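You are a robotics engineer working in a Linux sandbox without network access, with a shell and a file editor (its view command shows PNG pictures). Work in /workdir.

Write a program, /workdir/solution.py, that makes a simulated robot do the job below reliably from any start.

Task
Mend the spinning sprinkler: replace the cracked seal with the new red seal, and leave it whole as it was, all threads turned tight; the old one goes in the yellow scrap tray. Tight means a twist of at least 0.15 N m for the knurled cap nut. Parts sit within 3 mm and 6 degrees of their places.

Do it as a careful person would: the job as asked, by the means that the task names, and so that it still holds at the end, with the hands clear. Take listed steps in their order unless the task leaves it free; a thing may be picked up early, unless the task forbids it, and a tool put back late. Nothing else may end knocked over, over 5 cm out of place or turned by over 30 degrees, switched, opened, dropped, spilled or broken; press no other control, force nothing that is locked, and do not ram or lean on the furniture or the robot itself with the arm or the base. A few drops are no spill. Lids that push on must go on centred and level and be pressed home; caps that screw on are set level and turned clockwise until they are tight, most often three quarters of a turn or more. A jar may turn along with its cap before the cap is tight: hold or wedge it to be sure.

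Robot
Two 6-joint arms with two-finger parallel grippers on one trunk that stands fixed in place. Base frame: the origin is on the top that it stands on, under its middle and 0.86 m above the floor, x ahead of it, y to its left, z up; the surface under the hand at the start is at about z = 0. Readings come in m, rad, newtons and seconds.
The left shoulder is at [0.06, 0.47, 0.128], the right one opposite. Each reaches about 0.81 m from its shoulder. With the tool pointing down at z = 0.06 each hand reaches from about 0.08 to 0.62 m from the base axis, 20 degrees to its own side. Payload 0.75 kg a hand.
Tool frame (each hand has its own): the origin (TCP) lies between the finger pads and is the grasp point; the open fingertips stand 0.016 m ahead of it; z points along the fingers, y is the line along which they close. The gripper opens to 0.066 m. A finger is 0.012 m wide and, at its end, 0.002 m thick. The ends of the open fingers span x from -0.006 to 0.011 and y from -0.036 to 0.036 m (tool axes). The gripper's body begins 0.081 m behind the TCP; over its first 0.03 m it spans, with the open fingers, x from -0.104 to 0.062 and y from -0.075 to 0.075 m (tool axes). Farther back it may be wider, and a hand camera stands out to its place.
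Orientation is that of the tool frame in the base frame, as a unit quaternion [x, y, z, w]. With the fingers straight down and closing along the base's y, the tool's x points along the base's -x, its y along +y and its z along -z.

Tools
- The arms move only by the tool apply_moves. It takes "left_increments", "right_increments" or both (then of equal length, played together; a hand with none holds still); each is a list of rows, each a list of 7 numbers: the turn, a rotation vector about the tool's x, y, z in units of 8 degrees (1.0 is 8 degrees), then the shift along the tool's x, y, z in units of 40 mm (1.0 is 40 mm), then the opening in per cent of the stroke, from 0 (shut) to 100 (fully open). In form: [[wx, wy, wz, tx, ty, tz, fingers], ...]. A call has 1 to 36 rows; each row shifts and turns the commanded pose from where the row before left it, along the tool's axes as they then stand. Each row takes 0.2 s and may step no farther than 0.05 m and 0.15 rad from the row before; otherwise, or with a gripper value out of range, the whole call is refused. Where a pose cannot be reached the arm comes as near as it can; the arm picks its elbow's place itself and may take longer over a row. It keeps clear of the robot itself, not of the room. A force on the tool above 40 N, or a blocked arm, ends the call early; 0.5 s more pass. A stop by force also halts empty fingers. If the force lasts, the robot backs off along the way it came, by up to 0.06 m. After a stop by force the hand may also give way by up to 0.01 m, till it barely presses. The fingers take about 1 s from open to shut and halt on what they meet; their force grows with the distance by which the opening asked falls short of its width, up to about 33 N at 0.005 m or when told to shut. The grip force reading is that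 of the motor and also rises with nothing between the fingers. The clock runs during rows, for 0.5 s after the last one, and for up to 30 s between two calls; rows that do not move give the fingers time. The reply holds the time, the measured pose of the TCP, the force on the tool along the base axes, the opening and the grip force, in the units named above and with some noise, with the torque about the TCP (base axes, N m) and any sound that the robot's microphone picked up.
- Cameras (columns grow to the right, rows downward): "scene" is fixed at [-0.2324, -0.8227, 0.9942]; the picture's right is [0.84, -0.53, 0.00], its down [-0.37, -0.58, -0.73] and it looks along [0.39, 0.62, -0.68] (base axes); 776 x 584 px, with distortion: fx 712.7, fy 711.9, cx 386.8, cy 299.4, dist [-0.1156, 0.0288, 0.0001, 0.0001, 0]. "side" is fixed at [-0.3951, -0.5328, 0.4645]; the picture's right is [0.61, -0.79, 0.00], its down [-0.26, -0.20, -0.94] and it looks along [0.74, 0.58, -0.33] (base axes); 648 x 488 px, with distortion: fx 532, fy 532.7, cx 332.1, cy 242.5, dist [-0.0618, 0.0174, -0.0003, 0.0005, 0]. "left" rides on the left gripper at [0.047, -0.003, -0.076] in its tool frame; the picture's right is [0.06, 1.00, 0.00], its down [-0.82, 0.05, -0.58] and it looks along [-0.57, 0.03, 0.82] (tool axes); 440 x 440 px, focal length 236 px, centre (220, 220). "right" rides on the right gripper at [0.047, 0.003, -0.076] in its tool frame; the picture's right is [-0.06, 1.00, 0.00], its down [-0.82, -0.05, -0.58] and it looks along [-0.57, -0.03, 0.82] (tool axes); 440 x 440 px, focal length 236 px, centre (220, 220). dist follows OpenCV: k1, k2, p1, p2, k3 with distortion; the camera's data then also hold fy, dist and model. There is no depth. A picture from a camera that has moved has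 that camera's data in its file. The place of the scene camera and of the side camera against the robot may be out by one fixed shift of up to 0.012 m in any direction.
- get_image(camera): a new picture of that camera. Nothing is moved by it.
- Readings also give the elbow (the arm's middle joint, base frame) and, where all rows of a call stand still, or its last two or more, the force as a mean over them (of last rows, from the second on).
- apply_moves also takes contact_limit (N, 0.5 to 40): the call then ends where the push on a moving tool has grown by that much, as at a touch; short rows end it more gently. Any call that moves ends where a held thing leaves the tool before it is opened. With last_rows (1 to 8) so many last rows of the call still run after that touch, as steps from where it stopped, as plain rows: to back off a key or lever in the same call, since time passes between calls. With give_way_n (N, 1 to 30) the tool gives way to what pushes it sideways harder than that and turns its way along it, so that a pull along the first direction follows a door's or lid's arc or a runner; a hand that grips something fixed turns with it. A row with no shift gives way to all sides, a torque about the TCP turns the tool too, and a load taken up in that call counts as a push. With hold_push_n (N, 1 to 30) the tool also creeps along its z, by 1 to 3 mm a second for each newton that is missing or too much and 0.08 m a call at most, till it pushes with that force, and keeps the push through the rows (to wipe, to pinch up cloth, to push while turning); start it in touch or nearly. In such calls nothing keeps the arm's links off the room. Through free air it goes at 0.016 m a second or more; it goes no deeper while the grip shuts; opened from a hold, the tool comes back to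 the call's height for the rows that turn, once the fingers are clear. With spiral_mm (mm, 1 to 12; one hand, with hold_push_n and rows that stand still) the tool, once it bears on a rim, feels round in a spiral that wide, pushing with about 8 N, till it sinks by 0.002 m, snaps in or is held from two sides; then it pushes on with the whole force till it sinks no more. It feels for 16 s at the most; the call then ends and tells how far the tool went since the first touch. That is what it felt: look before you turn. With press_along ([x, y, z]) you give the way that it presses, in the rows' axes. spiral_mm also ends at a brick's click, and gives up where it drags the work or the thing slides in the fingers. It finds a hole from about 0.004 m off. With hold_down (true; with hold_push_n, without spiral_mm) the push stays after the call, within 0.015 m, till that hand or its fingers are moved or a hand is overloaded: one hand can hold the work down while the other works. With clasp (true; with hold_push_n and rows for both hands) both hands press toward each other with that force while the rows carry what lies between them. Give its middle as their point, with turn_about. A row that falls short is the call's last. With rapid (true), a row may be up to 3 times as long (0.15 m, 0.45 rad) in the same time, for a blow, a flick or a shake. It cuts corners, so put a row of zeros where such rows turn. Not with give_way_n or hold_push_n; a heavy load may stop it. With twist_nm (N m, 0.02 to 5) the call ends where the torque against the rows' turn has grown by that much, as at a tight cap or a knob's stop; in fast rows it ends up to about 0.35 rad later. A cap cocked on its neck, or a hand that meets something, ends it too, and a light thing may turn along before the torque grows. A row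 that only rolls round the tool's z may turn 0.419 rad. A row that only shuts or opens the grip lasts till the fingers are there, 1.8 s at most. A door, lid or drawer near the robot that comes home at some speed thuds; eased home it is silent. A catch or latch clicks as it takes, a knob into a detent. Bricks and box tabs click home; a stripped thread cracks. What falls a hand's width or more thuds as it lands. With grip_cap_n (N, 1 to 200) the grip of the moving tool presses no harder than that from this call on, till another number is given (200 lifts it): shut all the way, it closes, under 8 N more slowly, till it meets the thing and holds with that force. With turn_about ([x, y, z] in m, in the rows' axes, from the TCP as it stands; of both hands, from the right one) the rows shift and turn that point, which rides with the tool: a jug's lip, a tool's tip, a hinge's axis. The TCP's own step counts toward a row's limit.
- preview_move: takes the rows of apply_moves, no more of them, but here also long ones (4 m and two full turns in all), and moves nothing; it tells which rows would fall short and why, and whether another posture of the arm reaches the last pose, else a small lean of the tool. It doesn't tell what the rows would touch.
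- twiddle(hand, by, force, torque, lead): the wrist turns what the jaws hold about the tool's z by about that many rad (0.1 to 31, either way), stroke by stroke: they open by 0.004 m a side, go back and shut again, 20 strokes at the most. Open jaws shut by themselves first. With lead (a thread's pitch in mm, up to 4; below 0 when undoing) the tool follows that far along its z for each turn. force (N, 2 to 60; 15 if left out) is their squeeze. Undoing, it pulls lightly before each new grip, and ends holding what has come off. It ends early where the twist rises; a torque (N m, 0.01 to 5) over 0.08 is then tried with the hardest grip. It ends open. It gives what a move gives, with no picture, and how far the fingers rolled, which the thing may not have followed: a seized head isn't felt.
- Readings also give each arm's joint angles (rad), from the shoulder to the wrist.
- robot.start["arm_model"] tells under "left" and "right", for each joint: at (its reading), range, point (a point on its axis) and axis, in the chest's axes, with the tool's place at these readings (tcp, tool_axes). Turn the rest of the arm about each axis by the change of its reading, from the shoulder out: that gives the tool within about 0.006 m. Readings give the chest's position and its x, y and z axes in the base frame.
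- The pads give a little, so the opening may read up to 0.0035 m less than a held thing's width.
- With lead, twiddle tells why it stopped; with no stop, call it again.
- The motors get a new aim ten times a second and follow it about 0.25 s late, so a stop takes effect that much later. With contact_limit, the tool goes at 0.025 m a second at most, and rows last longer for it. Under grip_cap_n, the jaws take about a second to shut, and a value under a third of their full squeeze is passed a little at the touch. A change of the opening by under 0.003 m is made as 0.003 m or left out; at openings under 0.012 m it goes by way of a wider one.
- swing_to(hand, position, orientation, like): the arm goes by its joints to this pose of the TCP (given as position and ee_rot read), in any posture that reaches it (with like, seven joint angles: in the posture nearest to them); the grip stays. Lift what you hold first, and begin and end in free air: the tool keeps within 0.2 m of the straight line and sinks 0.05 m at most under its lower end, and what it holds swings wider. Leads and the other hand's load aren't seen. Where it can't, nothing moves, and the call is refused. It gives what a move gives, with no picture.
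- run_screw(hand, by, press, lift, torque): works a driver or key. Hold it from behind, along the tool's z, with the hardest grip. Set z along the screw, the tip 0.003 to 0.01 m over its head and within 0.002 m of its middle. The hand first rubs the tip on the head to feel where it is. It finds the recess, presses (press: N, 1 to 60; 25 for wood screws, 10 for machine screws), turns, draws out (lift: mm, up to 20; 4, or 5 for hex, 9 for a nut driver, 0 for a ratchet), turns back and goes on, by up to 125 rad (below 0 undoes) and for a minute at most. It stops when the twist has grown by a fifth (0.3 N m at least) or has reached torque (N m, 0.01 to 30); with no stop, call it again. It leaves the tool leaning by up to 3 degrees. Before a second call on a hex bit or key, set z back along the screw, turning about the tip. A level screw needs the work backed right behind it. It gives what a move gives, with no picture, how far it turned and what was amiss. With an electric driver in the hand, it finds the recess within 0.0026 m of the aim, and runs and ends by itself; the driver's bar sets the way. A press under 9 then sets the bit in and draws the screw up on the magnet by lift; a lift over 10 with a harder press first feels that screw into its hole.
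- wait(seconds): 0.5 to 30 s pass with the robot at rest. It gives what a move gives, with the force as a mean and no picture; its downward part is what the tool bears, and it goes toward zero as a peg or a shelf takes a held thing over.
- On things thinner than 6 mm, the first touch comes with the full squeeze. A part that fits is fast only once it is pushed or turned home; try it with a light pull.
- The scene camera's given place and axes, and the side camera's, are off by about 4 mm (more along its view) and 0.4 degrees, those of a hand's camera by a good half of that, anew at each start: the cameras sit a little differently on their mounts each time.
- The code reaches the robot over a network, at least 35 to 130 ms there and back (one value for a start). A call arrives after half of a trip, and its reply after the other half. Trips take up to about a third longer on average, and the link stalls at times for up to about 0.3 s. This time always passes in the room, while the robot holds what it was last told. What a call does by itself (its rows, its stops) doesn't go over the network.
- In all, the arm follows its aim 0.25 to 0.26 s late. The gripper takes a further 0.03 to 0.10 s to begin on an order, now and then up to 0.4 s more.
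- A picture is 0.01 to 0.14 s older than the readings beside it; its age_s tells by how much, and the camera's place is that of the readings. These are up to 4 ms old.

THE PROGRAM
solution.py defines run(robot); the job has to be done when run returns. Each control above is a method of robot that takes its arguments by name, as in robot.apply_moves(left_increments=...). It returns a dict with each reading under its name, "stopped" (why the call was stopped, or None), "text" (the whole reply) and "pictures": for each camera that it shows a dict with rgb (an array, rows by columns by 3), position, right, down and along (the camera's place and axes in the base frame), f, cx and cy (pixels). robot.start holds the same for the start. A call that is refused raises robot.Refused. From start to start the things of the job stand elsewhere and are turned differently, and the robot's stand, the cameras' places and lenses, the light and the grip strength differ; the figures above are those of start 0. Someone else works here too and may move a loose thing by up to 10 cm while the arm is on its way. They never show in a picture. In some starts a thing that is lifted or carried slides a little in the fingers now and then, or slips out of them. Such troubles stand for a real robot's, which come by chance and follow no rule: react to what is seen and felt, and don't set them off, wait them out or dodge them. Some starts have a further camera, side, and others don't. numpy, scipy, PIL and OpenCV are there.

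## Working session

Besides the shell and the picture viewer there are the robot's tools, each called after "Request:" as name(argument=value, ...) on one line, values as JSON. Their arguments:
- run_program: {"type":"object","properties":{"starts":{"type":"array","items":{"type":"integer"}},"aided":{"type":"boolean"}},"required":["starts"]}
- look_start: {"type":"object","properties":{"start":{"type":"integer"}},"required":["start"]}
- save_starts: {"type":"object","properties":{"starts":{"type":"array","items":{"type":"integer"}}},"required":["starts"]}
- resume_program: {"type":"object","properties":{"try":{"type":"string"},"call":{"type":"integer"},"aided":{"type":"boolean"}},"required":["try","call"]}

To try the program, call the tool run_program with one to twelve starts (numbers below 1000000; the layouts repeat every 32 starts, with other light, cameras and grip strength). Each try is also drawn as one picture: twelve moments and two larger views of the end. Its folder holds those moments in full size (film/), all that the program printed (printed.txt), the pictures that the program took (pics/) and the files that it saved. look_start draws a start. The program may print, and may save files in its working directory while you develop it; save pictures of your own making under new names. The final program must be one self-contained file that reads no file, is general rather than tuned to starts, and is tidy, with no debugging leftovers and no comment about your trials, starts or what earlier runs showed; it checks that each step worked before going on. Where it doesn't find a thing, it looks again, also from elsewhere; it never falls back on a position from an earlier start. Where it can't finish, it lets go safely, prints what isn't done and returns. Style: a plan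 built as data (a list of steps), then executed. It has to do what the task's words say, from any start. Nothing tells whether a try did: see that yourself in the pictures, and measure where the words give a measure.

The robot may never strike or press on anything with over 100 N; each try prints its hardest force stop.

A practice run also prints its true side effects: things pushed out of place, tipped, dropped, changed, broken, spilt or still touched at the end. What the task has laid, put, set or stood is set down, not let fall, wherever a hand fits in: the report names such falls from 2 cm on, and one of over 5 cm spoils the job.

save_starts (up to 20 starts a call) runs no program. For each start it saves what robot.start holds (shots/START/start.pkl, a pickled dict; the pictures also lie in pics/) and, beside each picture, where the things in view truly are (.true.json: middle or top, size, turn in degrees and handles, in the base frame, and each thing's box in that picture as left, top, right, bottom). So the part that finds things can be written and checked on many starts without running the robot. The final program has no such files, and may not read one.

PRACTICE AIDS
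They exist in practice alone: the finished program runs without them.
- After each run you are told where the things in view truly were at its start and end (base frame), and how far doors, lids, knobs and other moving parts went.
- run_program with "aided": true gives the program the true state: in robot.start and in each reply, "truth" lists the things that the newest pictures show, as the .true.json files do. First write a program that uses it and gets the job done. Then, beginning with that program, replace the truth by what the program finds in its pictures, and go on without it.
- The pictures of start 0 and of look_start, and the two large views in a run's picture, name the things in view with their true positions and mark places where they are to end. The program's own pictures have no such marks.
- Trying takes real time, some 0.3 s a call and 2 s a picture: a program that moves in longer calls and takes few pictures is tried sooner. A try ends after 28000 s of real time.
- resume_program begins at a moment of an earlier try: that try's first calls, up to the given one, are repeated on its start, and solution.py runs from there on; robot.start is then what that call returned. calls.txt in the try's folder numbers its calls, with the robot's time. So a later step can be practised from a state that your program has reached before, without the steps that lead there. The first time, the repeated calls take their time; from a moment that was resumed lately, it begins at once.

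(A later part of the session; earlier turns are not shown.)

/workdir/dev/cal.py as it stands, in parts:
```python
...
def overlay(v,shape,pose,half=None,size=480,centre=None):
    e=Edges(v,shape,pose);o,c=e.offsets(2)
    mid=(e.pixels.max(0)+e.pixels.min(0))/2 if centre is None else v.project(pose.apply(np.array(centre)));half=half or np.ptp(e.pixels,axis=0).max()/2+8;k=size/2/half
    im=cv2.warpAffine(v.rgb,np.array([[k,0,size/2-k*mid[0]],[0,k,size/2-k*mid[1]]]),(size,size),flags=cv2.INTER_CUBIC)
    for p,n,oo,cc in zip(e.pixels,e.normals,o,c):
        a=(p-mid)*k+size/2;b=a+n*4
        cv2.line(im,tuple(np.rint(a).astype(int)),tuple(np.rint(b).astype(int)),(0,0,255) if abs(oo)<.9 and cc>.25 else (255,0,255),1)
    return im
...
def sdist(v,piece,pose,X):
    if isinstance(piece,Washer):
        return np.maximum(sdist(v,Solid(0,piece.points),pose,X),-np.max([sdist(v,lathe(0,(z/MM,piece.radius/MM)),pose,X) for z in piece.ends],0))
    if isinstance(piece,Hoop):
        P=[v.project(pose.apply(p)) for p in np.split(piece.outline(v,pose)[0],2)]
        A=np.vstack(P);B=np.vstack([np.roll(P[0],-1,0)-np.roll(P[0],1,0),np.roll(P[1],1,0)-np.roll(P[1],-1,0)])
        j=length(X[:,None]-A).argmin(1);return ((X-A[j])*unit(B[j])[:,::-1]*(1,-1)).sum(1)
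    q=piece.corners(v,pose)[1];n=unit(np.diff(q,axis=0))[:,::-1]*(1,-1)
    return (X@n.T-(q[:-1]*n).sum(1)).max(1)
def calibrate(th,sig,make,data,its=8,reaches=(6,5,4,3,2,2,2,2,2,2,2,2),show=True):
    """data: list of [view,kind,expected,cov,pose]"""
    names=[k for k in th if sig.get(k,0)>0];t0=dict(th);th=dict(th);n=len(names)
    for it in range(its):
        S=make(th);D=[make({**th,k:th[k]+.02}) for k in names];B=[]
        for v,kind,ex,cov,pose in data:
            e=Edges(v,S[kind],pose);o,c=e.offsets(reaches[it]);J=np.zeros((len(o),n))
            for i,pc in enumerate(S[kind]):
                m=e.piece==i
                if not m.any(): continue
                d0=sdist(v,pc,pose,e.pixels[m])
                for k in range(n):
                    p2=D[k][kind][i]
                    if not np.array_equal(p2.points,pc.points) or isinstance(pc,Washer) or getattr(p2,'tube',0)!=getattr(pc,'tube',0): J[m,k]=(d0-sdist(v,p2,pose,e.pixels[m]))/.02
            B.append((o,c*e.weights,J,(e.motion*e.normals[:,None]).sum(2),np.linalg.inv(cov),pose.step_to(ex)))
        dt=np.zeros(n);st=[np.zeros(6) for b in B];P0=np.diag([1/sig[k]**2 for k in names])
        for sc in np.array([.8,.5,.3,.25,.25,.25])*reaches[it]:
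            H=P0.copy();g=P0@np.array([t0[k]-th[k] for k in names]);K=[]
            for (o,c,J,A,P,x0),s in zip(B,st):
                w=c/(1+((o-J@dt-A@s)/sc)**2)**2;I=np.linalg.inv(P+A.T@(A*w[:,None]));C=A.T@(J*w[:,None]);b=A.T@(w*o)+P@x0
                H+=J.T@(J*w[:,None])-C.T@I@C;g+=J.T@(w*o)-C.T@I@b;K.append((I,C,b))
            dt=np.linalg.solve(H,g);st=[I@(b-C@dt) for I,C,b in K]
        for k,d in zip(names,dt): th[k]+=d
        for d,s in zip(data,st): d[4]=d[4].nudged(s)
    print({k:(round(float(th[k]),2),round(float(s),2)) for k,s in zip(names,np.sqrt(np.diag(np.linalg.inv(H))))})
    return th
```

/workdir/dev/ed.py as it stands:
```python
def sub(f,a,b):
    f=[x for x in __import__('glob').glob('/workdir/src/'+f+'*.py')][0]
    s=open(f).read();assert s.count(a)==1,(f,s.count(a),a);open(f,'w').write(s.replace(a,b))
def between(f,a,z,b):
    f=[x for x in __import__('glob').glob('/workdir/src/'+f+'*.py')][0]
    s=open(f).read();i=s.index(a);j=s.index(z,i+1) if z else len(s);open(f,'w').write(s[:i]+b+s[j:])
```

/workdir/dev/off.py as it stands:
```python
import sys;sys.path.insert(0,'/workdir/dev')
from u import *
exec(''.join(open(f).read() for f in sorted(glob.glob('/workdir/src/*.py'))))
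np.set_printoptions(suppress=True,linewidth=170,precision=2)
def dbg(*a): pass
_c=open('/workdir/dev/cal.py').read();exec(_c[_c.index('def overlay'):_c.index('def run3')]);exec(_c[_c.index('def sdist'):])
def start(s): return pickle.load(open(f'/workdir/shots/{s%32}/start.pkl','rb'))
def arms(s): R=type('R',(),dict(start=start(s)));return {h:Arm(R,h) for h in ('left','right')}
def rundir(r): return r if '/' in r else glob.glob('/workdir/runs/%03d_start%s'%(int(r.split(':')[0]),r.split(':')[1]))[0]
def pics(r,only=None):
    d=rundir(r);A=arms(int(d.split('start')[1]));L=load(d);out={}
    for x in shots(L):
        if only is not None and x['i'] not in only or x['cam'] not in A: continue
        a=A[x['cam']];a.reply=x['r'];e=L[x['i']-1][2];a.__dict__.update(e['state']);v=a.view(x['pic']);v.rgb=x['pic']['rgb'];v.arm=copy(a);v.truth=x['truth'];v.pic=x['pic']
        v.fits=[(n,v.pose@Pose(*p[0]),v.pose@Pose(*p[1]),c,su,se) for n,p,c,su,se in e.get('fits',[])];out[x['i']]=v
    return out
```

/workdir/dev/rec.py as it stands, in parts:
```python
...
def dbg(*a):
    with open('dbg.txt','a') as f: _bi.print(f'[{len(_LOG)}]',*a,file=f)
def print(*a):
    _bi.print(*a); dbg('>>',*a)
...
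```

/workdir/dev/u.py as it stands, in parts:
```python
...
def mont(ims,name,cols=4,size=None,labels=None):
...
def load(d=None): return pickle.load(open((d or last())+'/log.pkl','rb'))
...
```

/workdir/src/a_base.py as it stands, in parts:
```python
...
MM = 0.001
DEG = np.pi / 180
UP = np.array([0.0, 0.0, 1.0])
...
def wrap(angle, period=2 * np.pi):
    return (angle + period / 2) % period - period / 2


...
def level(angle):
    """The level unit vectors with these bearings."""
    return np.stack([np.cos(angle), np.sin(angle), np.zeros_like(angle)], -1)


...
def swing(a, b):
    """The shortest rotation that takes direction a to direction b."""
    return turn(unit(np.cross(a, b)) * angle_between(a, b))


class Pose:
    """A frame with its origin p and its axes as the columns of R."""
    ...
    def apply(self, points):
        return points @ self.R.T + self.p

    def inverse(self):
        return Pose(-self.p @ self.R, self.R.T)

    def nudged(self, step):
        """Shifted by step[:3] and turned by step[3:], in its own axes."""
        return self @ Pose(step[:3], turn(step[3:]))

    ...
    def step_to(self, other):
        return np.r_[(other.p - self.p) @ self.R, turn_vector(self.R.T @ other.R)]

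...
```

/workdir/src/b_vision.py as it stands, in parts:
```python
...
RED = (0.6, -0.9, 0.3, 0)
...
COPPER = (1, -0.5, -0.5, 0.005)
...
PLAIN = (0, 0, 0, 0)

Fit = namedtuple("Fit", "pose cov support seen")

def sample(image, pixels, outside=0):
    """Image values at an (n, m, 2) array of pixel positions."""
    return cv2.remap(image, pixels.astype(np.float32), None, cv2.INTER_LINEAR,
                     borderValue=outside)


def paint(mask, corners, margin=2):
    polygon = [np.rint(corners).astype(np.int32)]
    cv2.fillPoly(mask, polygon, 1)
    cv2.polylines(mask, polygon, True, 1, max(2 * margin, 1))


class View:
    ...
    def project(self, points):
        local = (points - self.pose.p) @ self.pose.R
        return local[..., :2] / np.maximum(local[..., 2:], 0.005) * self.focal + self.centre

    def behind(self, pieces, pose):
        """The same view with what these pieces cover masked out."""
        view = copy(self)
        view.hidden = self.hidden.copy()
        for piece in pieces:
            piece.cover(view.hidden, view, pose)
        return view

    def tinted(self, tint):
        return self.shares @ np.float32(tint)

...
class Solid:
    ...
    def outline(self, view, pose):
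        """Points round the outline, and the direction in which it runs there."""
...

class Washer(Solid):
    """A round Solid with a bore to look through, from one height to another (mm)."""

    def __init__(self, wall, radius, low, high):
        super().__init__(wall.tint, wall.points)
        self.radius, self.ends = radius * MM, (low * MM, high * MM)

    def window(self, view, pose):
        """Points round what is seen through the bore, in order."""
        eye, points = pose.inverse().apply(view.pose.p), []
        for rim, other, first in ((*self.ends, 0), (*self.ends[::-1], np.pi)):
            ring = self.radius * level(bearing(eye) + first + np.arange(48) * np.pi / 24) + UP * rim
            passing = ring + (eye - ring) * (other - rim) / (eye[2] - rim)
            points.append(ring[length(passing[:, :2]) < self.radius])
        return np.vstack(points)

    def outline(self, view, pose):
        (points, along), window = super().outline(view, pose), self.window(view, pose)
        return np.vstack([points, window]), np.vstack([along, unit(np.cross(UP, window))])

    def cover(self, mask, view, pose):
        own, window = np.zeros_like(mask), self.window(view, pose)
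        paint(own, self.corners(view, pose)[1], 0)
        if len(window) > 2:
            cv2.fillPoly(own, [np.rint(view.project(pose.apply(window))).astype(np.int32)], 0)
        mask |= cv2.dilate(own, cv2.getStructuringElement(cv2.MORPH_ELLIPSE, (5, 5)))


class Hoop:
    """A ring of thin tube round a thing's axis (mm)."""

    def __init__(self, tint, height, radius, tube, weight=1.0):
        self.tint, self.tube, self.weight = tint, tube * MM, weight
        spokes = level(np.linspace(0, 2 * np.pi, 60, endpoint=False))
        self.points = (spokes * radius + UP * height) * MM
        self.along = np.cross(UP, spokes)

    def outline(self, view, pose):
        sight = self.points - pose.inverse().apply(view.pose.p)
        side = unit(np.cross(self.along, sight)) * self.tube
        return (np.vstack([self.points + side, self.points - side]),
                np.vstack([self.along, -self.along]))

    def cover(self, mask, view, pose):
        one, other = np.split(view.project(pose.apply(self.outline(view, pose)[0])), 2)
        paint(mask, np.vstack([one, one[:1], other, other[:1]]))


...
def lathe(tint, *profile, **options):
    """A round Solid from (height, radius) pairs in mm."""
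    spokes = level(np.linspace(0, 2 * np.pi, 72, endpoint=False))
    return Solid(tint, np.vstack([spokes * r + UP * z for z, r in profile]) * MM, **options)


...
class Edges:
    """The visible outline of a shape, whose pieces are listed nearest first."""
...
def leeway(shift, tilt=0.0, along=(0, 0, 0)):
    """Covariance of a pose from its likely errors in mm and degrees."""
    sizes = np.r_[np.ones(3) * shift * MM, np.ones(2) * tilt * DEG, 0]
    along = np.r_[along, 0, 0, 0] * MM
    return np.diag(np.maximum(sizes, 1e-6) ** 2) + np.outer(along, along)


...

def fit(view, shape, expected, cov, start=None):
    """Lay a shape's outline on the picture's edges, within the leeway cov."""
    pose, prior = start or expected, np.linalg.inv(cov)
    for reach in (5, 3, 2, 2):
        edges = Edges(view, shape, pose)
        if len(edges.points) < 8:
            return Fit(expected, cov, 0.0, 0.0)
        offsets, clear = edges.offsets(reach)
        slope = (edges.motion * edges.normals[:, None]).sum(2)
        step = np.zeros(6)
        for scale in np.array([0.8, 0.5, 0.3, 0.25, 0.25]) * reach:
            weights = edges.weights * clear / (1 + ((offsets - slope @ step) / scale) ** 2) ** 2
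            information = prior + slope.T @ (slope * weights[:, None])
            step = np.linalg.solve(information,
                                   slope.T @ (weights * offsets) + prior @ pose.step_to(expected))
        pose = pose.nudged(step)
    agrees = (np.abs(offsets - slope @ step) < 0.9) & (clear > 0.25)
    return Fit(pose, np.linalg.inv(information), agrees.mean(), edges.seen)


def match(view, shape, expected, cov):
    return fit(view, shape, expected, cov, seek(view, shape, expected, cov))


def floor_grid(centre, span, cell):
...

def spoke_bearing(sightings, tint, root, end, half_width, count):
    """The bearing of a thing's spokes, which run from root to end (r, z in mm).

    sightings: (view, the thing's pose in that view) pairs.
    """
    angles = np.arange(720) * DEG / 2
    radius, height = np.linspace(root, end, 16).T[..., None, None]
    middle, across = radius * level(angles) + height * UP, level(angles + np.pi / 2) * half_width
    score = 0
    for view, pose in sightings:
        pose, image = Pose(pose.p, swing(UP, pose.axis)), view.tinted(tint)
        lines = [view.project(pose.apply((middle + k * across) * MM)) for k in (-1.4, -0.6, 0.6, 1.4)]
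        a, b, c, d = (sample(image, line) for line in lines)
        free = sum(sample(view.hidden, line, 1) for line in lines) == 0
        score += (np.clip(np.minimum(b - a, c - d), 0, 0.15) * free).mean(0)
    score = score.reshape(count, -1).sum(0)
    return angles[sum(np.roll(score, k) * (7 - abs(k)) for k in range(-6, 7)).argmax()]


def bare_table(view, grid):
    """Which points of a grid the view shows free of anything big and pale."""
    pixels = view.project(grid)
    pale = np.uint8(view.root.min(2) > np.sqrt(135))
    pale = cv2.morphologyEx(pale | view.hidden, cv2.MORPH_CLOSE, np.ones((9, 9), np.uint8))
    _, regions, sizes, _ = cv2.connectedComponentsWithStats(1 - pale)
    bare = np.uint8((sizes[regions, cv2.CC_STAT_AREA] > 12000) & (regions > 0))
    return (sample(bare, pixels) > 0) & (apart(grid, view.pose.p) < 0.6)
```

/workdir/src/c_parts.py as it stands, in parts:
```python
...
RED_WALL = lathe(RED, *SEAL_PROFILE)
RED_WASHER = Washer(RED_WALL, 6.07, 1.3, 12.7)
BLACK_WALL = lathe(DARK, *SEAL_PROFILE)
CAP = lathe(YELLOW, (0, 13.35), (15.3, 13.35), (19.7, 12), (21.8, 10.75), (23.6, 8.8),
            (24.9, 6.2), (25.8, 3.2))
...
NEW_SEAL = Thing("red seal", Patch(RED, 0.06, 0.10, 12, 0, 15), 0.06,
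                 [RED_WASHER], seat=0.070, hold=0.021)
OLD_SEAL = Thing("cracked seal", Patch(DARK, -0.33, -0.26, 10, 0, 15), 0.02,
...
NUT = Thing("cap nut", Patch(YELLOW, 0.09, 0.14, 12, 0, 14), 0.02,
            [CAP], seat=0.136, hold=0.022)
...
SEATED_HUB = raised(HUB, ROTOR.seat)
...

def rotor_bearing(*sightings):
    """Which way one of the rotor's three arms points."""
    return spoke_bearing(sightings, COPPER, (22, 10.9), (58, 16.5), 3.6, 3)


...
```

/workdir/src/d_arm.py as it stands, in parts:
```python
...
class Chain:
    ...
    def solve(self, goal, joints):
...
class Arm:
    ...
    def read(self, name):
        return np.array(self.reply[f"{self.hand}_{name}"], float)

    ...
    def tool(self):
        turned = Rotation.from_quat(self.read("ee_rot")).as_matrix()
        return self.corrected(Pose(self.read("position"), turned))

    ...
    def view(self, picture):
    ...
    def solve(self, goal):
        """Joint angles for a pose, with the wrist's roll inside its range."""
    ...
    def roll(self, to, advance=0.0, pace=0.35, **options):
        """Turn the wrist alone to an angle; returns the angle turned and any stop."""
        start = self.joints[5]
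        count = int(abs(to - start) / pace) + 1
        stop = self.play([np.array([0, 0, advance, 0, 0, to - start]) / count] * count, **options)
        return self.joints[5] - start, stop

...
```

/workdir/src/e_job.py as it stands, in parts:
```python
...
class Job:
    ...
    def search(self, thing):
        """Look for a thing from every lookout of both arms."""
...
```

View /workdir/v.png

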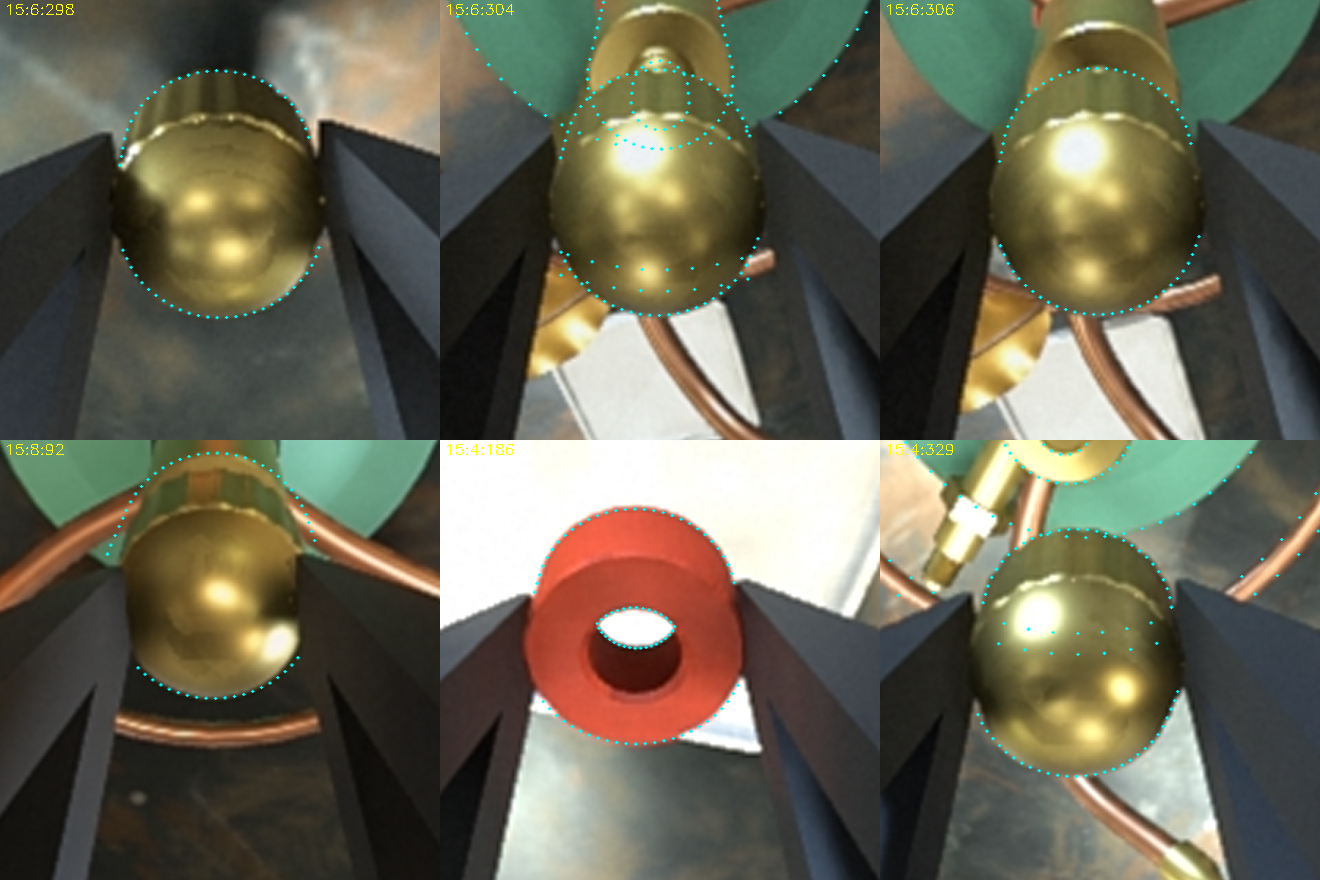

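```bash
cd /workdir && cat > dev/lin.py <<'E'
import sys,re,glob,pickle
import numpy as np
for d in sorted(glob.glob('/workdir/runs/%03d_start*'%int(sys.argv[1])),key=lambda d:int(d.split('start')[1])):
    T=open(d+'/dbg.txt').read().split('\n');L=pickle.load(open(d+'/log.pkl','rb'));fr=[];o=[]
    for i,l in enumerate(T):
        if '] grip' in l: fr=[]
        if '] free' in l: fr.append(float(re.findall(r'\[([^\]]*)\]',l)[2].split()[0]))
        if '] held' in l: name=l.split('held ')[1].split(' [')[0];h=float(re.findall(r'\[([^\]]*)\]',l)[2].split()[0])
        if 'lined' in l and 'creep' in T[i+1]:
            c=int(l[1:].split(']')[0]);tr={t['name']:t for t in L[c-1][2]['truth'] if 'centre' in t}
            t=[v for k,v in tr.items() if name in k][0];j=i+1
            while j<len(T) and re.search('creep|rub|TRUE',T[j]): j+=1
            o.append(f"{name[:5]} free{np.round(np.array(fr)-h,1)} used {h:.0f} tilt {t['tilt']} rubs {sum('rub' in x for x in T[i:j])}")
    print(d.split('start')[1],' | '.join(o))
E
python3 dev/lin.py 15
```

```text
0 red s free[ 0.5 -1.3 -1.1 -1. ] used -8 tilt 1 rubs 5 | rotor free[-0.2  0.   0.   0. ] used 1 tilt 1 rubs 0 | cap n free[1.4 0.3 0.4 0.1] used 0 tilt 1 rubs 0
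1 red s free[ 1.2  0.7 -0.2 -0.5] used -8 tilt 1 rubs 3 | rotor free[-0.1 -0.  -0.   0. ] used 1 tilt 0 rubs 0 | cap n free[ 0.7  0.2 -0.6 -1. ] used 0 tilt 0 rubs 0
2 red s free[1.2 0.6 0.5 0.7] used -8 tilt 1 rubs 0
4 red s free[3.8 2.3 3.  3.3] used -4 tilt 0 rubs 9 | rotor free[ 0.  0. -0.  0.] used -4 tilt 0 rubs 0 | cap n free[ 0.7 -1.4 -0.3 -0.6] used -0 tilt 1 rubs 0
5 red s free[ 2.9  1.5 -2.1  2.1] used -4 tilt 1 rubs 0
6 red s free[2.6 3.1 3.  2.2] used -8 tilt 1 rubs 1 | rotor free[-0.4 -0.1  0.   0. ] used 0 tilt 1 rubs 0
7 red s free[2.  3.2 1.9 2.1] used -8 tilt 2 rubs 0
8 
```

```bash
cd /workdir && python3 - <<'E'
exec(open('dev/ed.py').read())
between('b','def fit(','def match(','''def fit(view, shape, expected, cov, start=None):
    """Lay a shape's outline on the picture's edges, within the leeway cov.

    A seventh unknown takes up how much blur and glare swell the outline.
    """
    pose, prior = start or expected, np.diag(np.r_[np.zeros(6), SWELL ** -2])
    prior[:6, :6] = np.linalg.inv(cov)
    for reach in (5, 3, 2, 2):
        edges = Edges(view, shape, pose)
        if len(edges.points) < 8:
            return Fit(expected, 0.0, 0.0)
        offsets, clear = edges.offsets(reach)
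        slope = np.column_stack([(edges.motion * edges.normals[:, None]).sum(2), edges.piece == 0])
        step, pull = np.zeros(7), prior @ np.r_[pose.step_to(expected), 0]
        for scale in np.array([0.8, 0.5, 0.3, 0.25, 0.25]) * reach:
            weights = edges.weights * clear / (1 + ((offsets - slope @ step) / scale) ** 2) ** 2
            step = np.linalg.solve(prior + slope.T @ (slope * weights[:, None]),
                                   pull + slope.T @ (weights * offsets))
        pose = pose.nudged(step[:6])
    agrees = (np.abs(offsets - slope @ step) < 0.9) & (clear > 0.25)
    return Fit(pose, agrees.mean(), edges.seen)


''')
sub('b','Fit = namedtuple("Fit", "pose cov support seen")','SWELL = 0.3\n\nFit = namedtuple("Fit", "pose support seen")')
s=open('src/e_job.py').read().replace('[2:])','[1:])');open('src/e_job.py','w').write(s)
E
cat > dev/acc.py <<'E'
exec(open('/workdir/dev/off.py').read())
import re
for r in sys.argv[1:]:
    d=rundir(r);T=open(d+'/dbg.txt').read().split('\n');L=load(d)
    for part in (NEW_SEAL,NUT):
        cs=[int(l[1:].split(']')[0]) for i,l in enumerate(T) if 'held '+part.name in l and 'sight' in T[i+1]];P=pics(r,cs);o=[]
        for c in cs:
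            v=P[c];tr={t['name']:np.array(t['centre']) for t in v.truth if 'centre' in t}
            t0={t['name']:np.array(t['centre']) for t in L[15][2]['truth'] if 'centre' in t}
            true=[x for k,x in tr.items() if part.name in k][0]-(t0['knurled cap nut']+tr['sprinkler foot']-t0['sprinkler foot'])
            sp=max([f for f in v.fits if 'FOOT' in f[0] and len(f[0])>1],key=lambda f:f[4])[2].apply(UP*.146)
            f=[f for f in v.fits if 'FOOT' not in f[0]][-1];e=[]
            for SWELL in (.001,.3):
                g=fit(v,part.shape,f[2],leeway(2));e.append(((g.pose.p-sp-true)*[1,1,0]@v.tool.R)[:2]/MM)
            o.append(np.r_[e[0],e[1][0]])
        if o: print(r,part.name,*np.round(o,1))
E
python3 dev/acc.py 15:0 15:1 15:2 15:4 15:5 15:6 15:7
```

```text
15:0 red seal [-1.1  0.3 -1. ] [-0.6 -0.  -0.6] [-0.3 -0.2 -0.4]
15:0 cap nut [ 1.6 -0.4  1.6] [ 1.9 -0.1  1.9] [ 1.5 -0.2  1.5]
15:1 red seal [0.  0.5 0.1] [-0.1  0.8 -0.1] [-0.6 -0.2 -0.6]
15:1 cap nut [ 0.9 -0.9  0.9] [ 0.6 -0.7  0.6] [ 0.9 -0.1  0.9]
15:2 red seal [ 1.2 -1.2  1.2] [ 1.3 -1.1  1.3] [ 1.1 -0.7  1.2]
15:4 red seal [1.3 0.7 1.6] [2.  0.5 2.3] [1.7 0.3 2.3]
15:4 cap nut [ 0.2 -0.1  0.2] [-0.5 -0.3 -0.5] [-0.2  0.2 -0.2]
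15:5 red seal [-0.1  0.2 -0.1] [-1.4  0.8 -1.4] [-1.7  0.5 -1.6]
15:6 red seal [-0.9 -0.9 -0.8] [-0.5  0.5 -0.5] [-0.2  0.5 -0.2]
15:6 cap nut [ 1.3 -0.8  1.2] [ 0.9 -0.6  0.9]
15:7 red seal [-0.1  0.8 -0.1] [-0.7 -0.  -0.5] [-0.6 -0.5 -0.4]
```

```bash
cd /workdir && grep -h -E "sight|held red" runs/015_start5/dbg.txt | sed -n '13,26p' | cut -c1-90; grep -h -E "sight|held red" runs/015_start4/dbg.txt | sed -n '13,26p' | cut -c1-90; grep -h -E "sight|on sp" runs/015_start0/dbg.txt | tail -n 24 | head -n 11; python3 dev/show.py 15:4:190,195+15:0:323,327+15:5:$(grep 'held red' runs/015_start5/dbg.txt | sed -n '2p;4p' | cut -d']' -f1 | tr -d '[' | paste -sd,) 440 220,165,65
```

```text
[88] sight right [167.4  -39.79   2.34] [0.09 0.06] [0.72 0.77]
[111] sight right [166.65 -40.91   2.07] [ 0.17 -0.85] [0.74 0.9 ]
[113] sight right [166.55 -40.87   1.53] [-0.05 -0.05] [0.74 0.86]
[143] sight right [165.69 -42.11   1.55] [-0.24 -0.37] [0.79 0.89]
[145] sight right [166.33 -41.59   1.67] [0.18 0.17] [0.73 0.87]
[188] held red seal [ 2.51  0.04 20.94] [-4. -0.] [0.68 0.75]
[193] held red seal [ 3.32  0.41 20.77] [-4. -0.] [0.73 0.75]
[193] sight left [167.37 -34.74   2.19] [ 0.14 -0.33] [0.81 0.68]
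[195] held red seal [ 2.54  0.23 21.52] [-4.  0.] [0.83 0.76]
[195] sight left [166.21 -34.68   2.95] [-0.   -0.18] [0.85 0.66]
[197] held red seal [ 2.3   0.29 22.04] [-4.  0.] [0.78 0.75]
[197] sight left [166.19 -35.25   2.73] [ 0.   -0.04] [0.86 0.61]
[232] sight left [166.42 -33.74   2.58] [0.1  0.41] [0.77 0.81]
[236] sight right [166.7  -41.28   2.47] [0.12 0.06] [0.77 0.88]
[94] sight right [322.56 -30.75   3.14] [-0.1  -0.25] [0.73 0.79]
[114] sight right [321.2  -31.86   2.74] [-0.42 -0.01] [0.81 0.8 ]
[116] sight right [320.76 -31.92   2.55] [-0.14 -0.05] [0.8  0.77]
[143] sight right [321.55 -31.76   2.22] [0.15 0.03] [0.76 0.84]
[145] sight right [321.46 -31.94   1.94] [-0.03 -0.01] [0.82 0.81]
[186] held red seal [ 2.93 -0.38 22.45] [-4. -0.] [0.57 0.78]
[190] held red seal [ 3.32  0.09 21.08] [-4. -0.] [0.9  0.76]
[190] sight right [324.02 -30.89   2.78] [0.52 0.22] [0.87 0.74]
[192] held red seal [ 3.39 -0.17 20.97] [-4. -0.] [0.71 0.77]
[192] sight right [323.24 -30.84   2.32] [-0.04  0.01] [0.9  0.68]
[195] held red seal [ 3.45 -0.29 20.84] [-4. -0.] [0.64 0.76]
[195] sight right [322.82 -30.88   2.06] [-0.01 -0.  ] [0.96 0.61]
[246] sight right [321.77 -31.53   1.99] [-0.43 -0.19] [0.89 0.82]
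[249] sight right [321.38 -30.41   2.2 ] [-0.07  0.05] [0.84 0.88]
[265] sight right [216.93 -42.92   2.42] [-0.04  0.24] [0.74 0.75]
[267] sight right [216.65 -42.62   2.12] [-0.06  0.06] [0.84 0.69]
[269] sight right [216.39 -42.85   1.68] [-0.01  0.02] [0.85 0.64]
[302] sight right [215.98 -42.15   2.01] [-0.12  0.21] [0.76 0.86]
[302] on spindle rotor [0.   0.01 0.01] [0.73 0.81]
[323] sight right [215.79 -42.07   2.07] [0.12 0.  ] [0.8  0.73]
[325] sight right [216.25 -41.9    2.05] [0.04 0.04] [0.8  0.62]
[327] sight right [216.27 -42.15   1.9 ] [-0.01 -0.01] [0.81 0.64]
[343] sight right [217.5  -41.09   2.24] [0.18 0.12] [0.77 0.81]
[343] on spindle cap nut [ 0.06 -0.09  9.25] [0.85 1.  ]
[352] sight right [217.69 -41.27   2.01] [0.07 0.04] [0.78 0.82]
```

View /workdir/v.png

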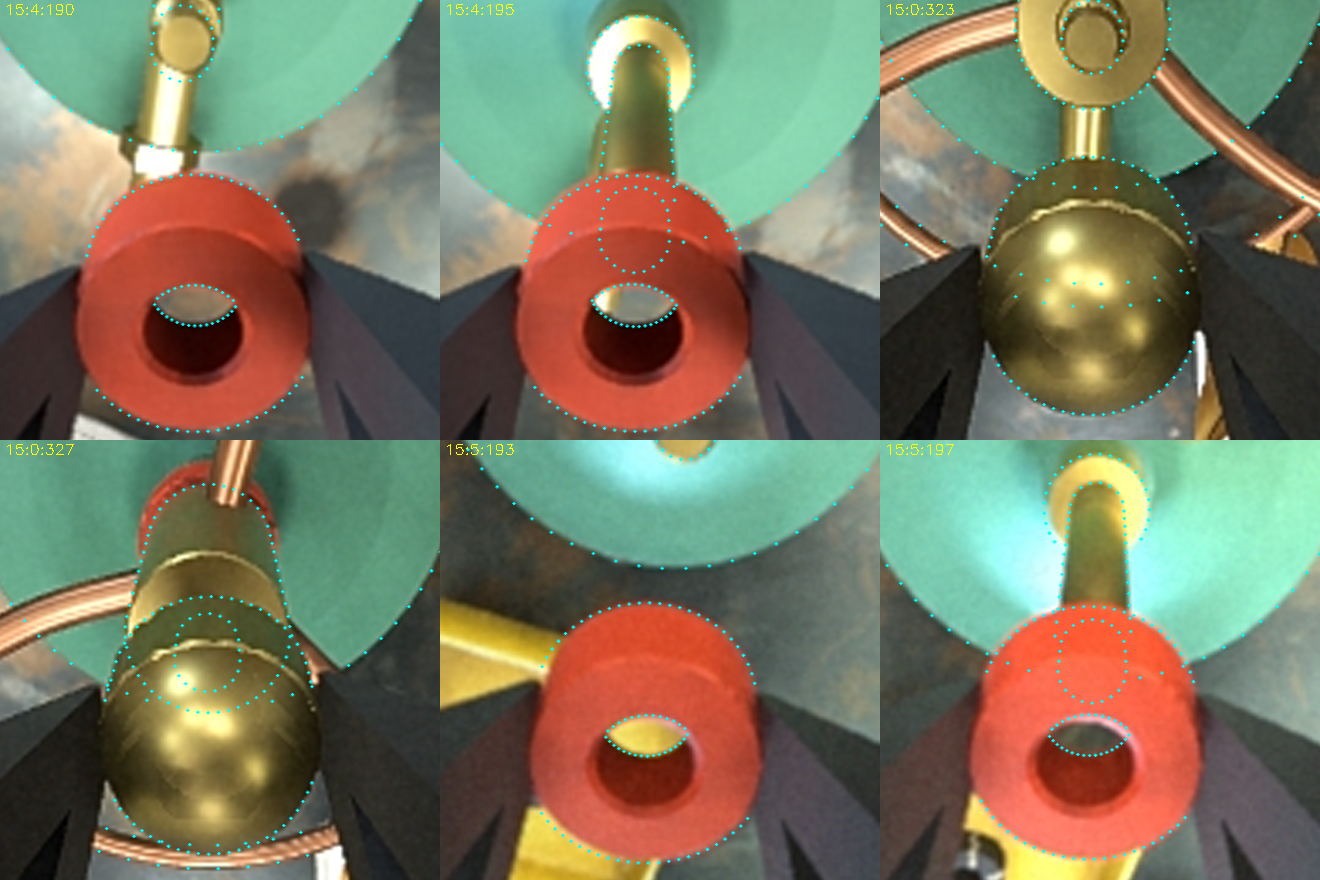

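```bash
cd /workdir && cat > dev/cal3.py <<'E'
exec(open('/workdir/dev/off.py').read())
def make(t):
    g=type('T',(),t);w=lathe(RED,(0,g.r-g.b),(g.b,g.r),(g.h-g.b,g.r),(g.h,g.r-g.b))
    return dict(s=[Washer(w,g.br,g.c,g.h-g.c)])
ims=[]
for s in (0,1,2,4,5,6,7):
    r=f'15:{s}';T=open(rundir(r)+'/dbg.txt').read().split('\n')
    a=[int(l[1:].split(']')[0]) for l in T if 'find red' in l][-1];b=[int(l[1:].split(']')[0]) for l in T if 'held red' in l][:2]
    P=pics(r,[a]+b)
    for c in [a]+b:
        v=P[c];f=max([f for f in v.fits if f[0]==['RED_WASHER']],key=lambda f:f[4]) if c==a else [f for f in v.fits if f[0]==['RED_WASHER']][-1]
        p=Pose(f[2].p) if c==a else f[2];data=[[v,'s',p,leeway(4,0),p]];print(s,c,end=' ')
        th=calibrate(dict(r=14.1,b=.3,br=6.07,c=1.3,h=14),dict(br=1,h=3),make,data,6,[3,3,3,3,2,2])
        if s in (1,4,5,6) and c!=b[0]: ims.append(overlay(v,[lathe(PLAIN,(13.7,14.1),opaque=False),lathe(PLAIN,(14,7),opaque=False),RED_WASHER],data[0][4],None,340))
mont(ims[::2]+ims[1::2],'/workdir/v.png',4)
E
python3 dev/cal3.py
```

```text
0 173 {'br': (5.69, 0.23), 'h': (13.08, 0.77)}
0 183 {'br': (6.02, 0.32), 'h': (13.56, 0.94)}
0 187 {'br': (5.73, 0.31), 'h': (13.35, 0.88)}
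1 168 {'br': (5.74, 0.23), 'h': (13.09, 0.75)}
1 176 {'br': (6.48, 0.33), 'h': (14.7, 0.92)}
1 180 {'br': (6.1, 0.35), 'h': (13.83, 0.95)}
2 167 {'br': (5.7, 0.23), 'h': (12.84, 0.81)}
2 177 {'br': (6.38, 0.3), 'h': (14.37, 0.88)}
2 181 {'br': (6.27, 0.33), 'h': (14.41, 0.95)}
4 178 {'br': (5.14, 0.23), 'h': (13.81, 0.91)}
4 186 {'br': (6.54, 0.3), 'h': (13.68, 0.94)}
4 190 {'br': (6.47, 0.27), 'h': (14.15, 0.78)}
5 180 {'br': (5.84, 0.23), 'h': (13.17, 0.84)}
5 188 {'br': (6.79, 0.32), 'h': (15.1, 0.98)}
5 193 {'br': (6.34, 0.31), 'h': (13.68, 0.97)}
6 169 {'br': (5.84, 0.27), 'h': (12.98, 0.84)}
6 174 {'br': (6.68, 0.36), 'h': (14.59, 0.99)}
6 178 {'br': (6.51, 0.37), 'h': (13.98, 0.99)}
7 166 {'br': (5.62, 0.22), 'h': (12.8, 0.74)}
7 171 {'br': (6.57, 0.35), 'h': (14.44, 0.89)}
7 175 {'br': (6.58, 0.33), 'h': (13.62, 0.87)}
```

View /workdir/v.png

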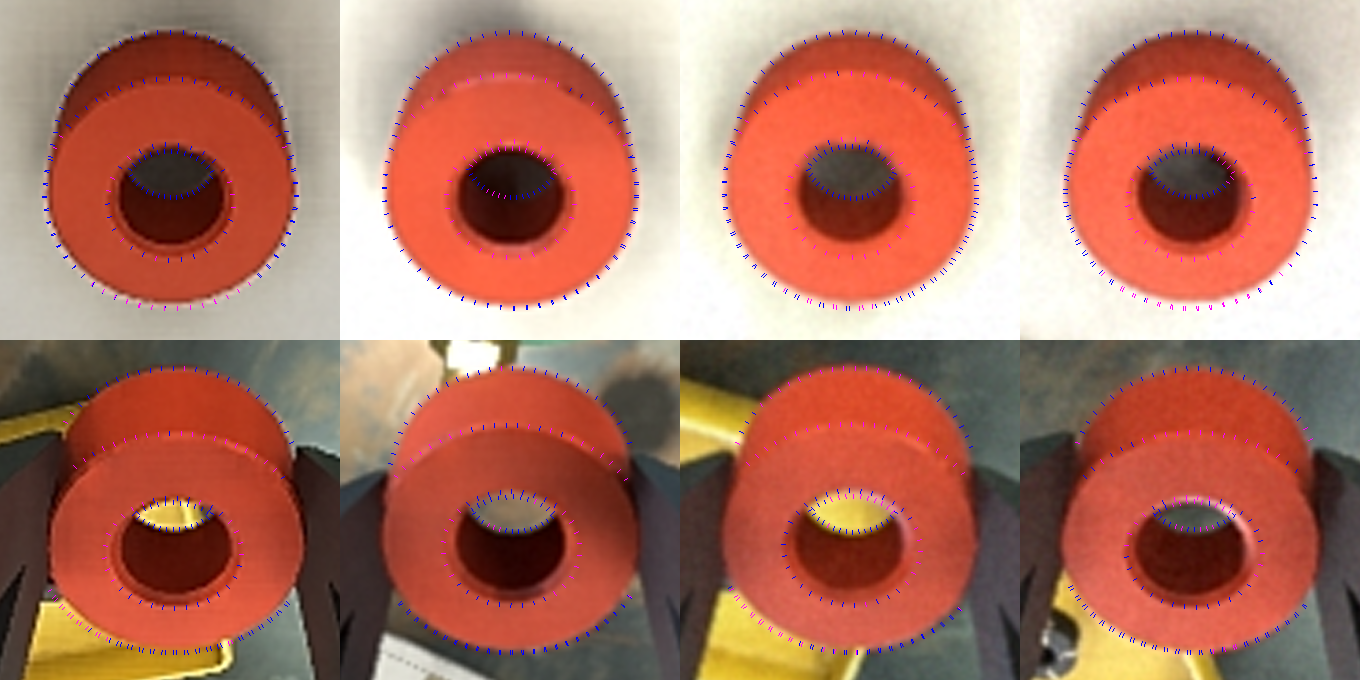

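```bash
cd /workdir && cat > dev/acc.py <<'E'
exec(open('/workdir/dev/off.py').read())
import re
for r in sys.argv[1:]:
    d=rundir(r);T=open(d+'/dbg.txt').read().split('\n');L=load(d)
    for part in (NEW_SEAL,):
        cs=[int(l[1:].split(']')[0]) for i,l in enumerate(T) if 'held '+part.name in l];P=pics(r,cs);o=[];tx=[]
        for c in cs:
            v=P[c];tr={t['name']:np.array(t['centre']) for t in v.truth if 'centre' in t}
            f=[f for f in v.fits if 'FOOT' not in f[0]][-1];e=[]
            if c!=cs[0]:
                t0={t['name']:np.array(t['centre']) for t in L[15][2]['truth'] if 'centre' in t}
                true=[x for k,x in tr.items() if part.name in k][0]-(t0['knurled cap nut']+tr['sprinkler foot']-t0['sprinkler foot'])
                sp=max([f for f in v.fits if 'FOOT' in f[0] and len(f[0])>1],key=lambda f:f[4])[2].apply(UP*.149)
                tx.append(v.tool.inverse().apply(sp+true-UP*.007)/MM)
            for SWELL,sh in ((.001,RED_WALL),):
                g=fit(v,[sh],f[2],leeway(3));e+=list(v.tool.inverse().apply(g.pose.p)[[0,2]]/MM)
            o.append(e)
        if o: print(r,'true',np.round(np.mean(tx,0)[[0,2]],1),'err',*np.round(o-np.mean(tx,0)[[0,2]],1))
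E
python3 dev/acc.py 15:0 15:1 15:2 15:4 15:5 15:6 15:7
```

```text
15:0 true [ 2.7 21.9] err [-0.7  1.9] [-0.1  0.9] [-0.5  1.4] [-0.6  1.5]
15:1 true [ 1.  20.1] err [-0.1  0.2] [0.3 0.1] [-0.1  0.5] [-0.4  0.9]
15:2 true [ 1.6 22. ] err [0.8 1.2] [ 1.5 -0.2] [1.3 0.2] [1.  0.8]
15:4 true [ 1.7 20.9] err [0.8 2.3] [1.7 0. ] [1.5 0.4] [1.6 0.1]
15:5 true [ 3.7 20.1] err [-1.   0.7] [-0.1  0.4] [-1.3  2.1] [-1.4  2.3]
15:6 true [ 2.3 18.3] err [-0.6  0.8] [-0.3  0.6] [-0.5  0.8] [-0.5  0.2]
15:7 true [ 3.1 18.5] err [-2.   0.6] [-0.1 -0.3] [-0.7  0.6] [-0.7  0.5]
```

```bash
cd /workdir && python3 - <<'E'
exec(open('dev/ed.py').read())
between('b','class Washer','class Hoop','')
sub('b','max(2 * margin, 1)','2 * margin')
sub('b','SWELL = 0.3\n\n','')
between('b','def fit(','def match(','''def fit(view, shape, expected, cov, start=None):
    """Lay a shape's outline on the picture's edges, within the leeway cov."""
    pose, prior = start or expected, np.linalg.inv(cov)
    for reach in (5, 3, 2, 2):
        edges = Edges(view, shape, pose)
        if len(edges.points) < 8:
            return Fit(expected, 0.0, 0.0)
        offsets, clear = edges.offsets(reach)
        slope = (edges.motion * edges.normals[:, None]).sum(2)
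        step, pull = np.zeros(6), prior @ pose.step_to(expected)
        for scale in np.array([0.8, 0.5, 0.3, 0.25, 0.25]) * reach:
            weights = edges.weights * clear / (1 + ((offsets - slope @ step) / scale) ** 2) ** 2
            step = np.linalg.solve(prior + slope.T @ (slope * weights[:, None]),
                                   pull + slope.T @ (weights * offsets))
        pose = pose.nudged(step)
    agrees = (np.abs(offsets - slope @ step) < 0.9) & (clear > 0.25)
    return Fit(pose, agrees.mean(), edges.seen)


''')
between('b','def spoke_bearing','def bare_table','')
sub('c','RED_WASHER = Washer(RED_WALL, 6.07, 1.3, 12.7)\n','')
sub('c','[RED_WASHER]','[RED_WALL]')
between('c','def rotor_bearing',None,'''def rotor_bearing(view, pose):
    """Which way one of the rotor's three copper arms points."""
    angles = np.arange(720) * DEG / 2
    radius, height = np.linspace((22, 10.9), (58, 16.5), 16).T[..., None, None]
    middle, across = radius * level(angles) + height * UP, level(angles + np.pi / 2)
    pose, image = Pose(pose.p, swing(UP, pose.axis)), view.tinted(COPPER)
    lines = [view.project(pose.apply((middle + k * across) * MM)) for k in (-5, -2.2, 2.2, 5)]
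    a, b, c, d = (sample(image, line) for line in lines)
    free = sum(sample(view.hidden, line, 1) for line in lines) == 0
    score = (np.clip(np.minimum(b - a, c - d), 0, 0.15) * free).reshape(-1, 240).sum(0)
    return angles[sum(np.roll(score, k) * (7 - abs(k)) for k in range(-6, 7)).argmax()]


''')
s=open('dev/cal.py').read().replace("isinstance(piece,Washer)","False").replace("isinstance(pc,Washer)","False");open('dev/cal.py','w').write(s)
E
python3 - <<'E'
exec(open('/workdir/dev/off.py').read())
for s in (0,1,4,6,7):
    P=pics(f'15:{s}');o=[];n=[]
    for c,v in P.items():
        tr={t['name']:t for t in v.truth if 'centre' in t}
        F=[f for f in v.fits if ('RING' in f[0] or 'SEATED_RING' in f[0]) and f[4]>.5]
        if F and c>12 and 'sprinkler rotor' in tr:
            f=max(F,key=lambda f:f[4]);p=f[2] if 'RING' in f[0] else f[2]@Pose(UP*.084)
            o.append(('t' if 'RING' in f[0] else '')+str(round(wrap(rotor_bearing(v,p)/DEG-tr['sprinkler rotor']['yaw'],120))))
            if 'SEATED_RING' in f[0]:
                b=f[2];on='knurled cap nut' in tr and tr['knurled cap nut']['foot_top_z'][0]<.147 and tr['knurled cap nut']['foot_top_z'][0]>.1
                if v.arm.width>.035:
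                    g=match(v.behind([SEATED_HUB],b),[CAP],b@Pose(UP*.141),leeway((1,1,5),1));n.append(('+' if on else '-')+'%.2f/%.1f'%(g.support,g.seen)+('/%.1f'%(b.inverse().apply(g.pose.p)[2]/MM-tr['knurled cap nut']['foot_top_z'][0]/MM) if on else ''))
    print(s,*o);print('  ',*n)
E
```

```text
0 0 0 0 0 -2 -2 -2 -2 -2 -2 -2 0 0 t-1 t0 t0 t-1 t-1 t-1 t0 t0 t0 0 0 0 0 0 0 0 0 0 0 0 0
   +0.85/0.6/0.6 +0.90/0.5/1.7 +0.95/0.5/0.7 +0.94/0.6/0.7 +0.87/0.6/1.1 +0.90/0.6/1.7 +0.90/0.6/0.6 +0.89/0.7/1.2 +0.93/0.7/1.6 +0.81/0.7/0.6 -0.21/0.5 -0.00/0.0 -0.00/0.0 +1.00/0.7/1.3 +0.90/0.7/1.2 +0.98/0.7/1.0 +0.82/0.6/1.3 +0.96/0.6/1.5 +0.88/0.6/1.9 +0.94/0.6/1.5 +0.83/0.6/1.3
1 -1 -2 -2 -2 -2 -2 -2 -2 -2 -2 -1 -2 -2 t-2 t-3 t-5 t-2 t-2 t-4 t-1 t-2 t-2 -2 -2 -1 -1 -2 -2 -2 -2 -2 -2 -2 -2
   +0.95/0.5/0.3 +0.95/0.5/1.2 +1.00/0.5/1.0 +0.94/0.5/0.0 +0.78/0.6/1.0 +0.65/0.6/1.4 +0.79/0.6/1.2 +0.77/0.6/1.0 +0.83/0.6/1.6 +0.69/0.7/0.7 -0.00/0.0 -0.00/0.0 -0.13/0.6 +0.92/0.7/1.1 +0.98/0.7/1.2 +0.98/0.6/1.9 +0.98/0.6/1.3 +0.98/0.6/1.0 +0.98/0.6/2.0 +0.98/0.6/1.7 +0.93/0.6/0.5
4 1 1 0 0 0 0 0 0 0 0 0 1 0 t0 t0 t1 t0 t0 t0 t0 t0 t0 0 1 1 1 0 0 0 0 1 0 1 1
   +0.95/0.5/1.2 +1.00/0.5/1.1 +1.00/0.5/1.4 +0.97/0.6/1.0 +0.87/0.6/1.3 +0.86/0.6/1.7 +0.63/0.7/0.8 +0.69/0.7/1.3 +0.74/0.7/1.1 +0.82/0.7/0.8 -0.00/0.0 -0.00/0.6 -0.12/0.5 +0.41/0.7/2.3 +0.68/0.7/1.5 +0.64/0.7/1.2 +0.60/0.7/2.0 +0.52/0.7/1.0 +0.73/0.7/2.0 +0.78/0.7/1.7 +0.79/0.5/-0.1
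6 -2 -2 -2 -4 -4 -4 -4 -4 -4 -4 -3 -2 -2 t-2 t-4 t0 t-4 t-4 t-4 t-2 t-2 t-2 -2 -2 -2
   +0.76/0.5/0.2 +0.95/0.4/0.6 +0.86/0.5/1.0 +0.94/0.6/1.4 +0.78/0.6/1.0 +0.79/0.6/1.5 +0.71/0.6/0.6 +0.71/0.6/0.3 +0.84/0.7/0.8 +0.88/0.7/-0.1 -0.00/0.0 -0.02/0.6 -0.13/0.6
7 0 0 0 0 0 0 0 0 0 0 0 0 0 t0 t0 t0
   +0.71/0.5/0.7 +0.84/0.4/1.2 +0.86/0.5/1.1 +1.00/0.6/0.7 +0.91/0.6/1.4 +0.85/0.6/1.7 +0.88/0.7/0.8 +0.92/0.6/1.2 +0.88/0.7/1.7 +0.90/0.7/0.4 -0.21/0.5 -0.00/0.0
```

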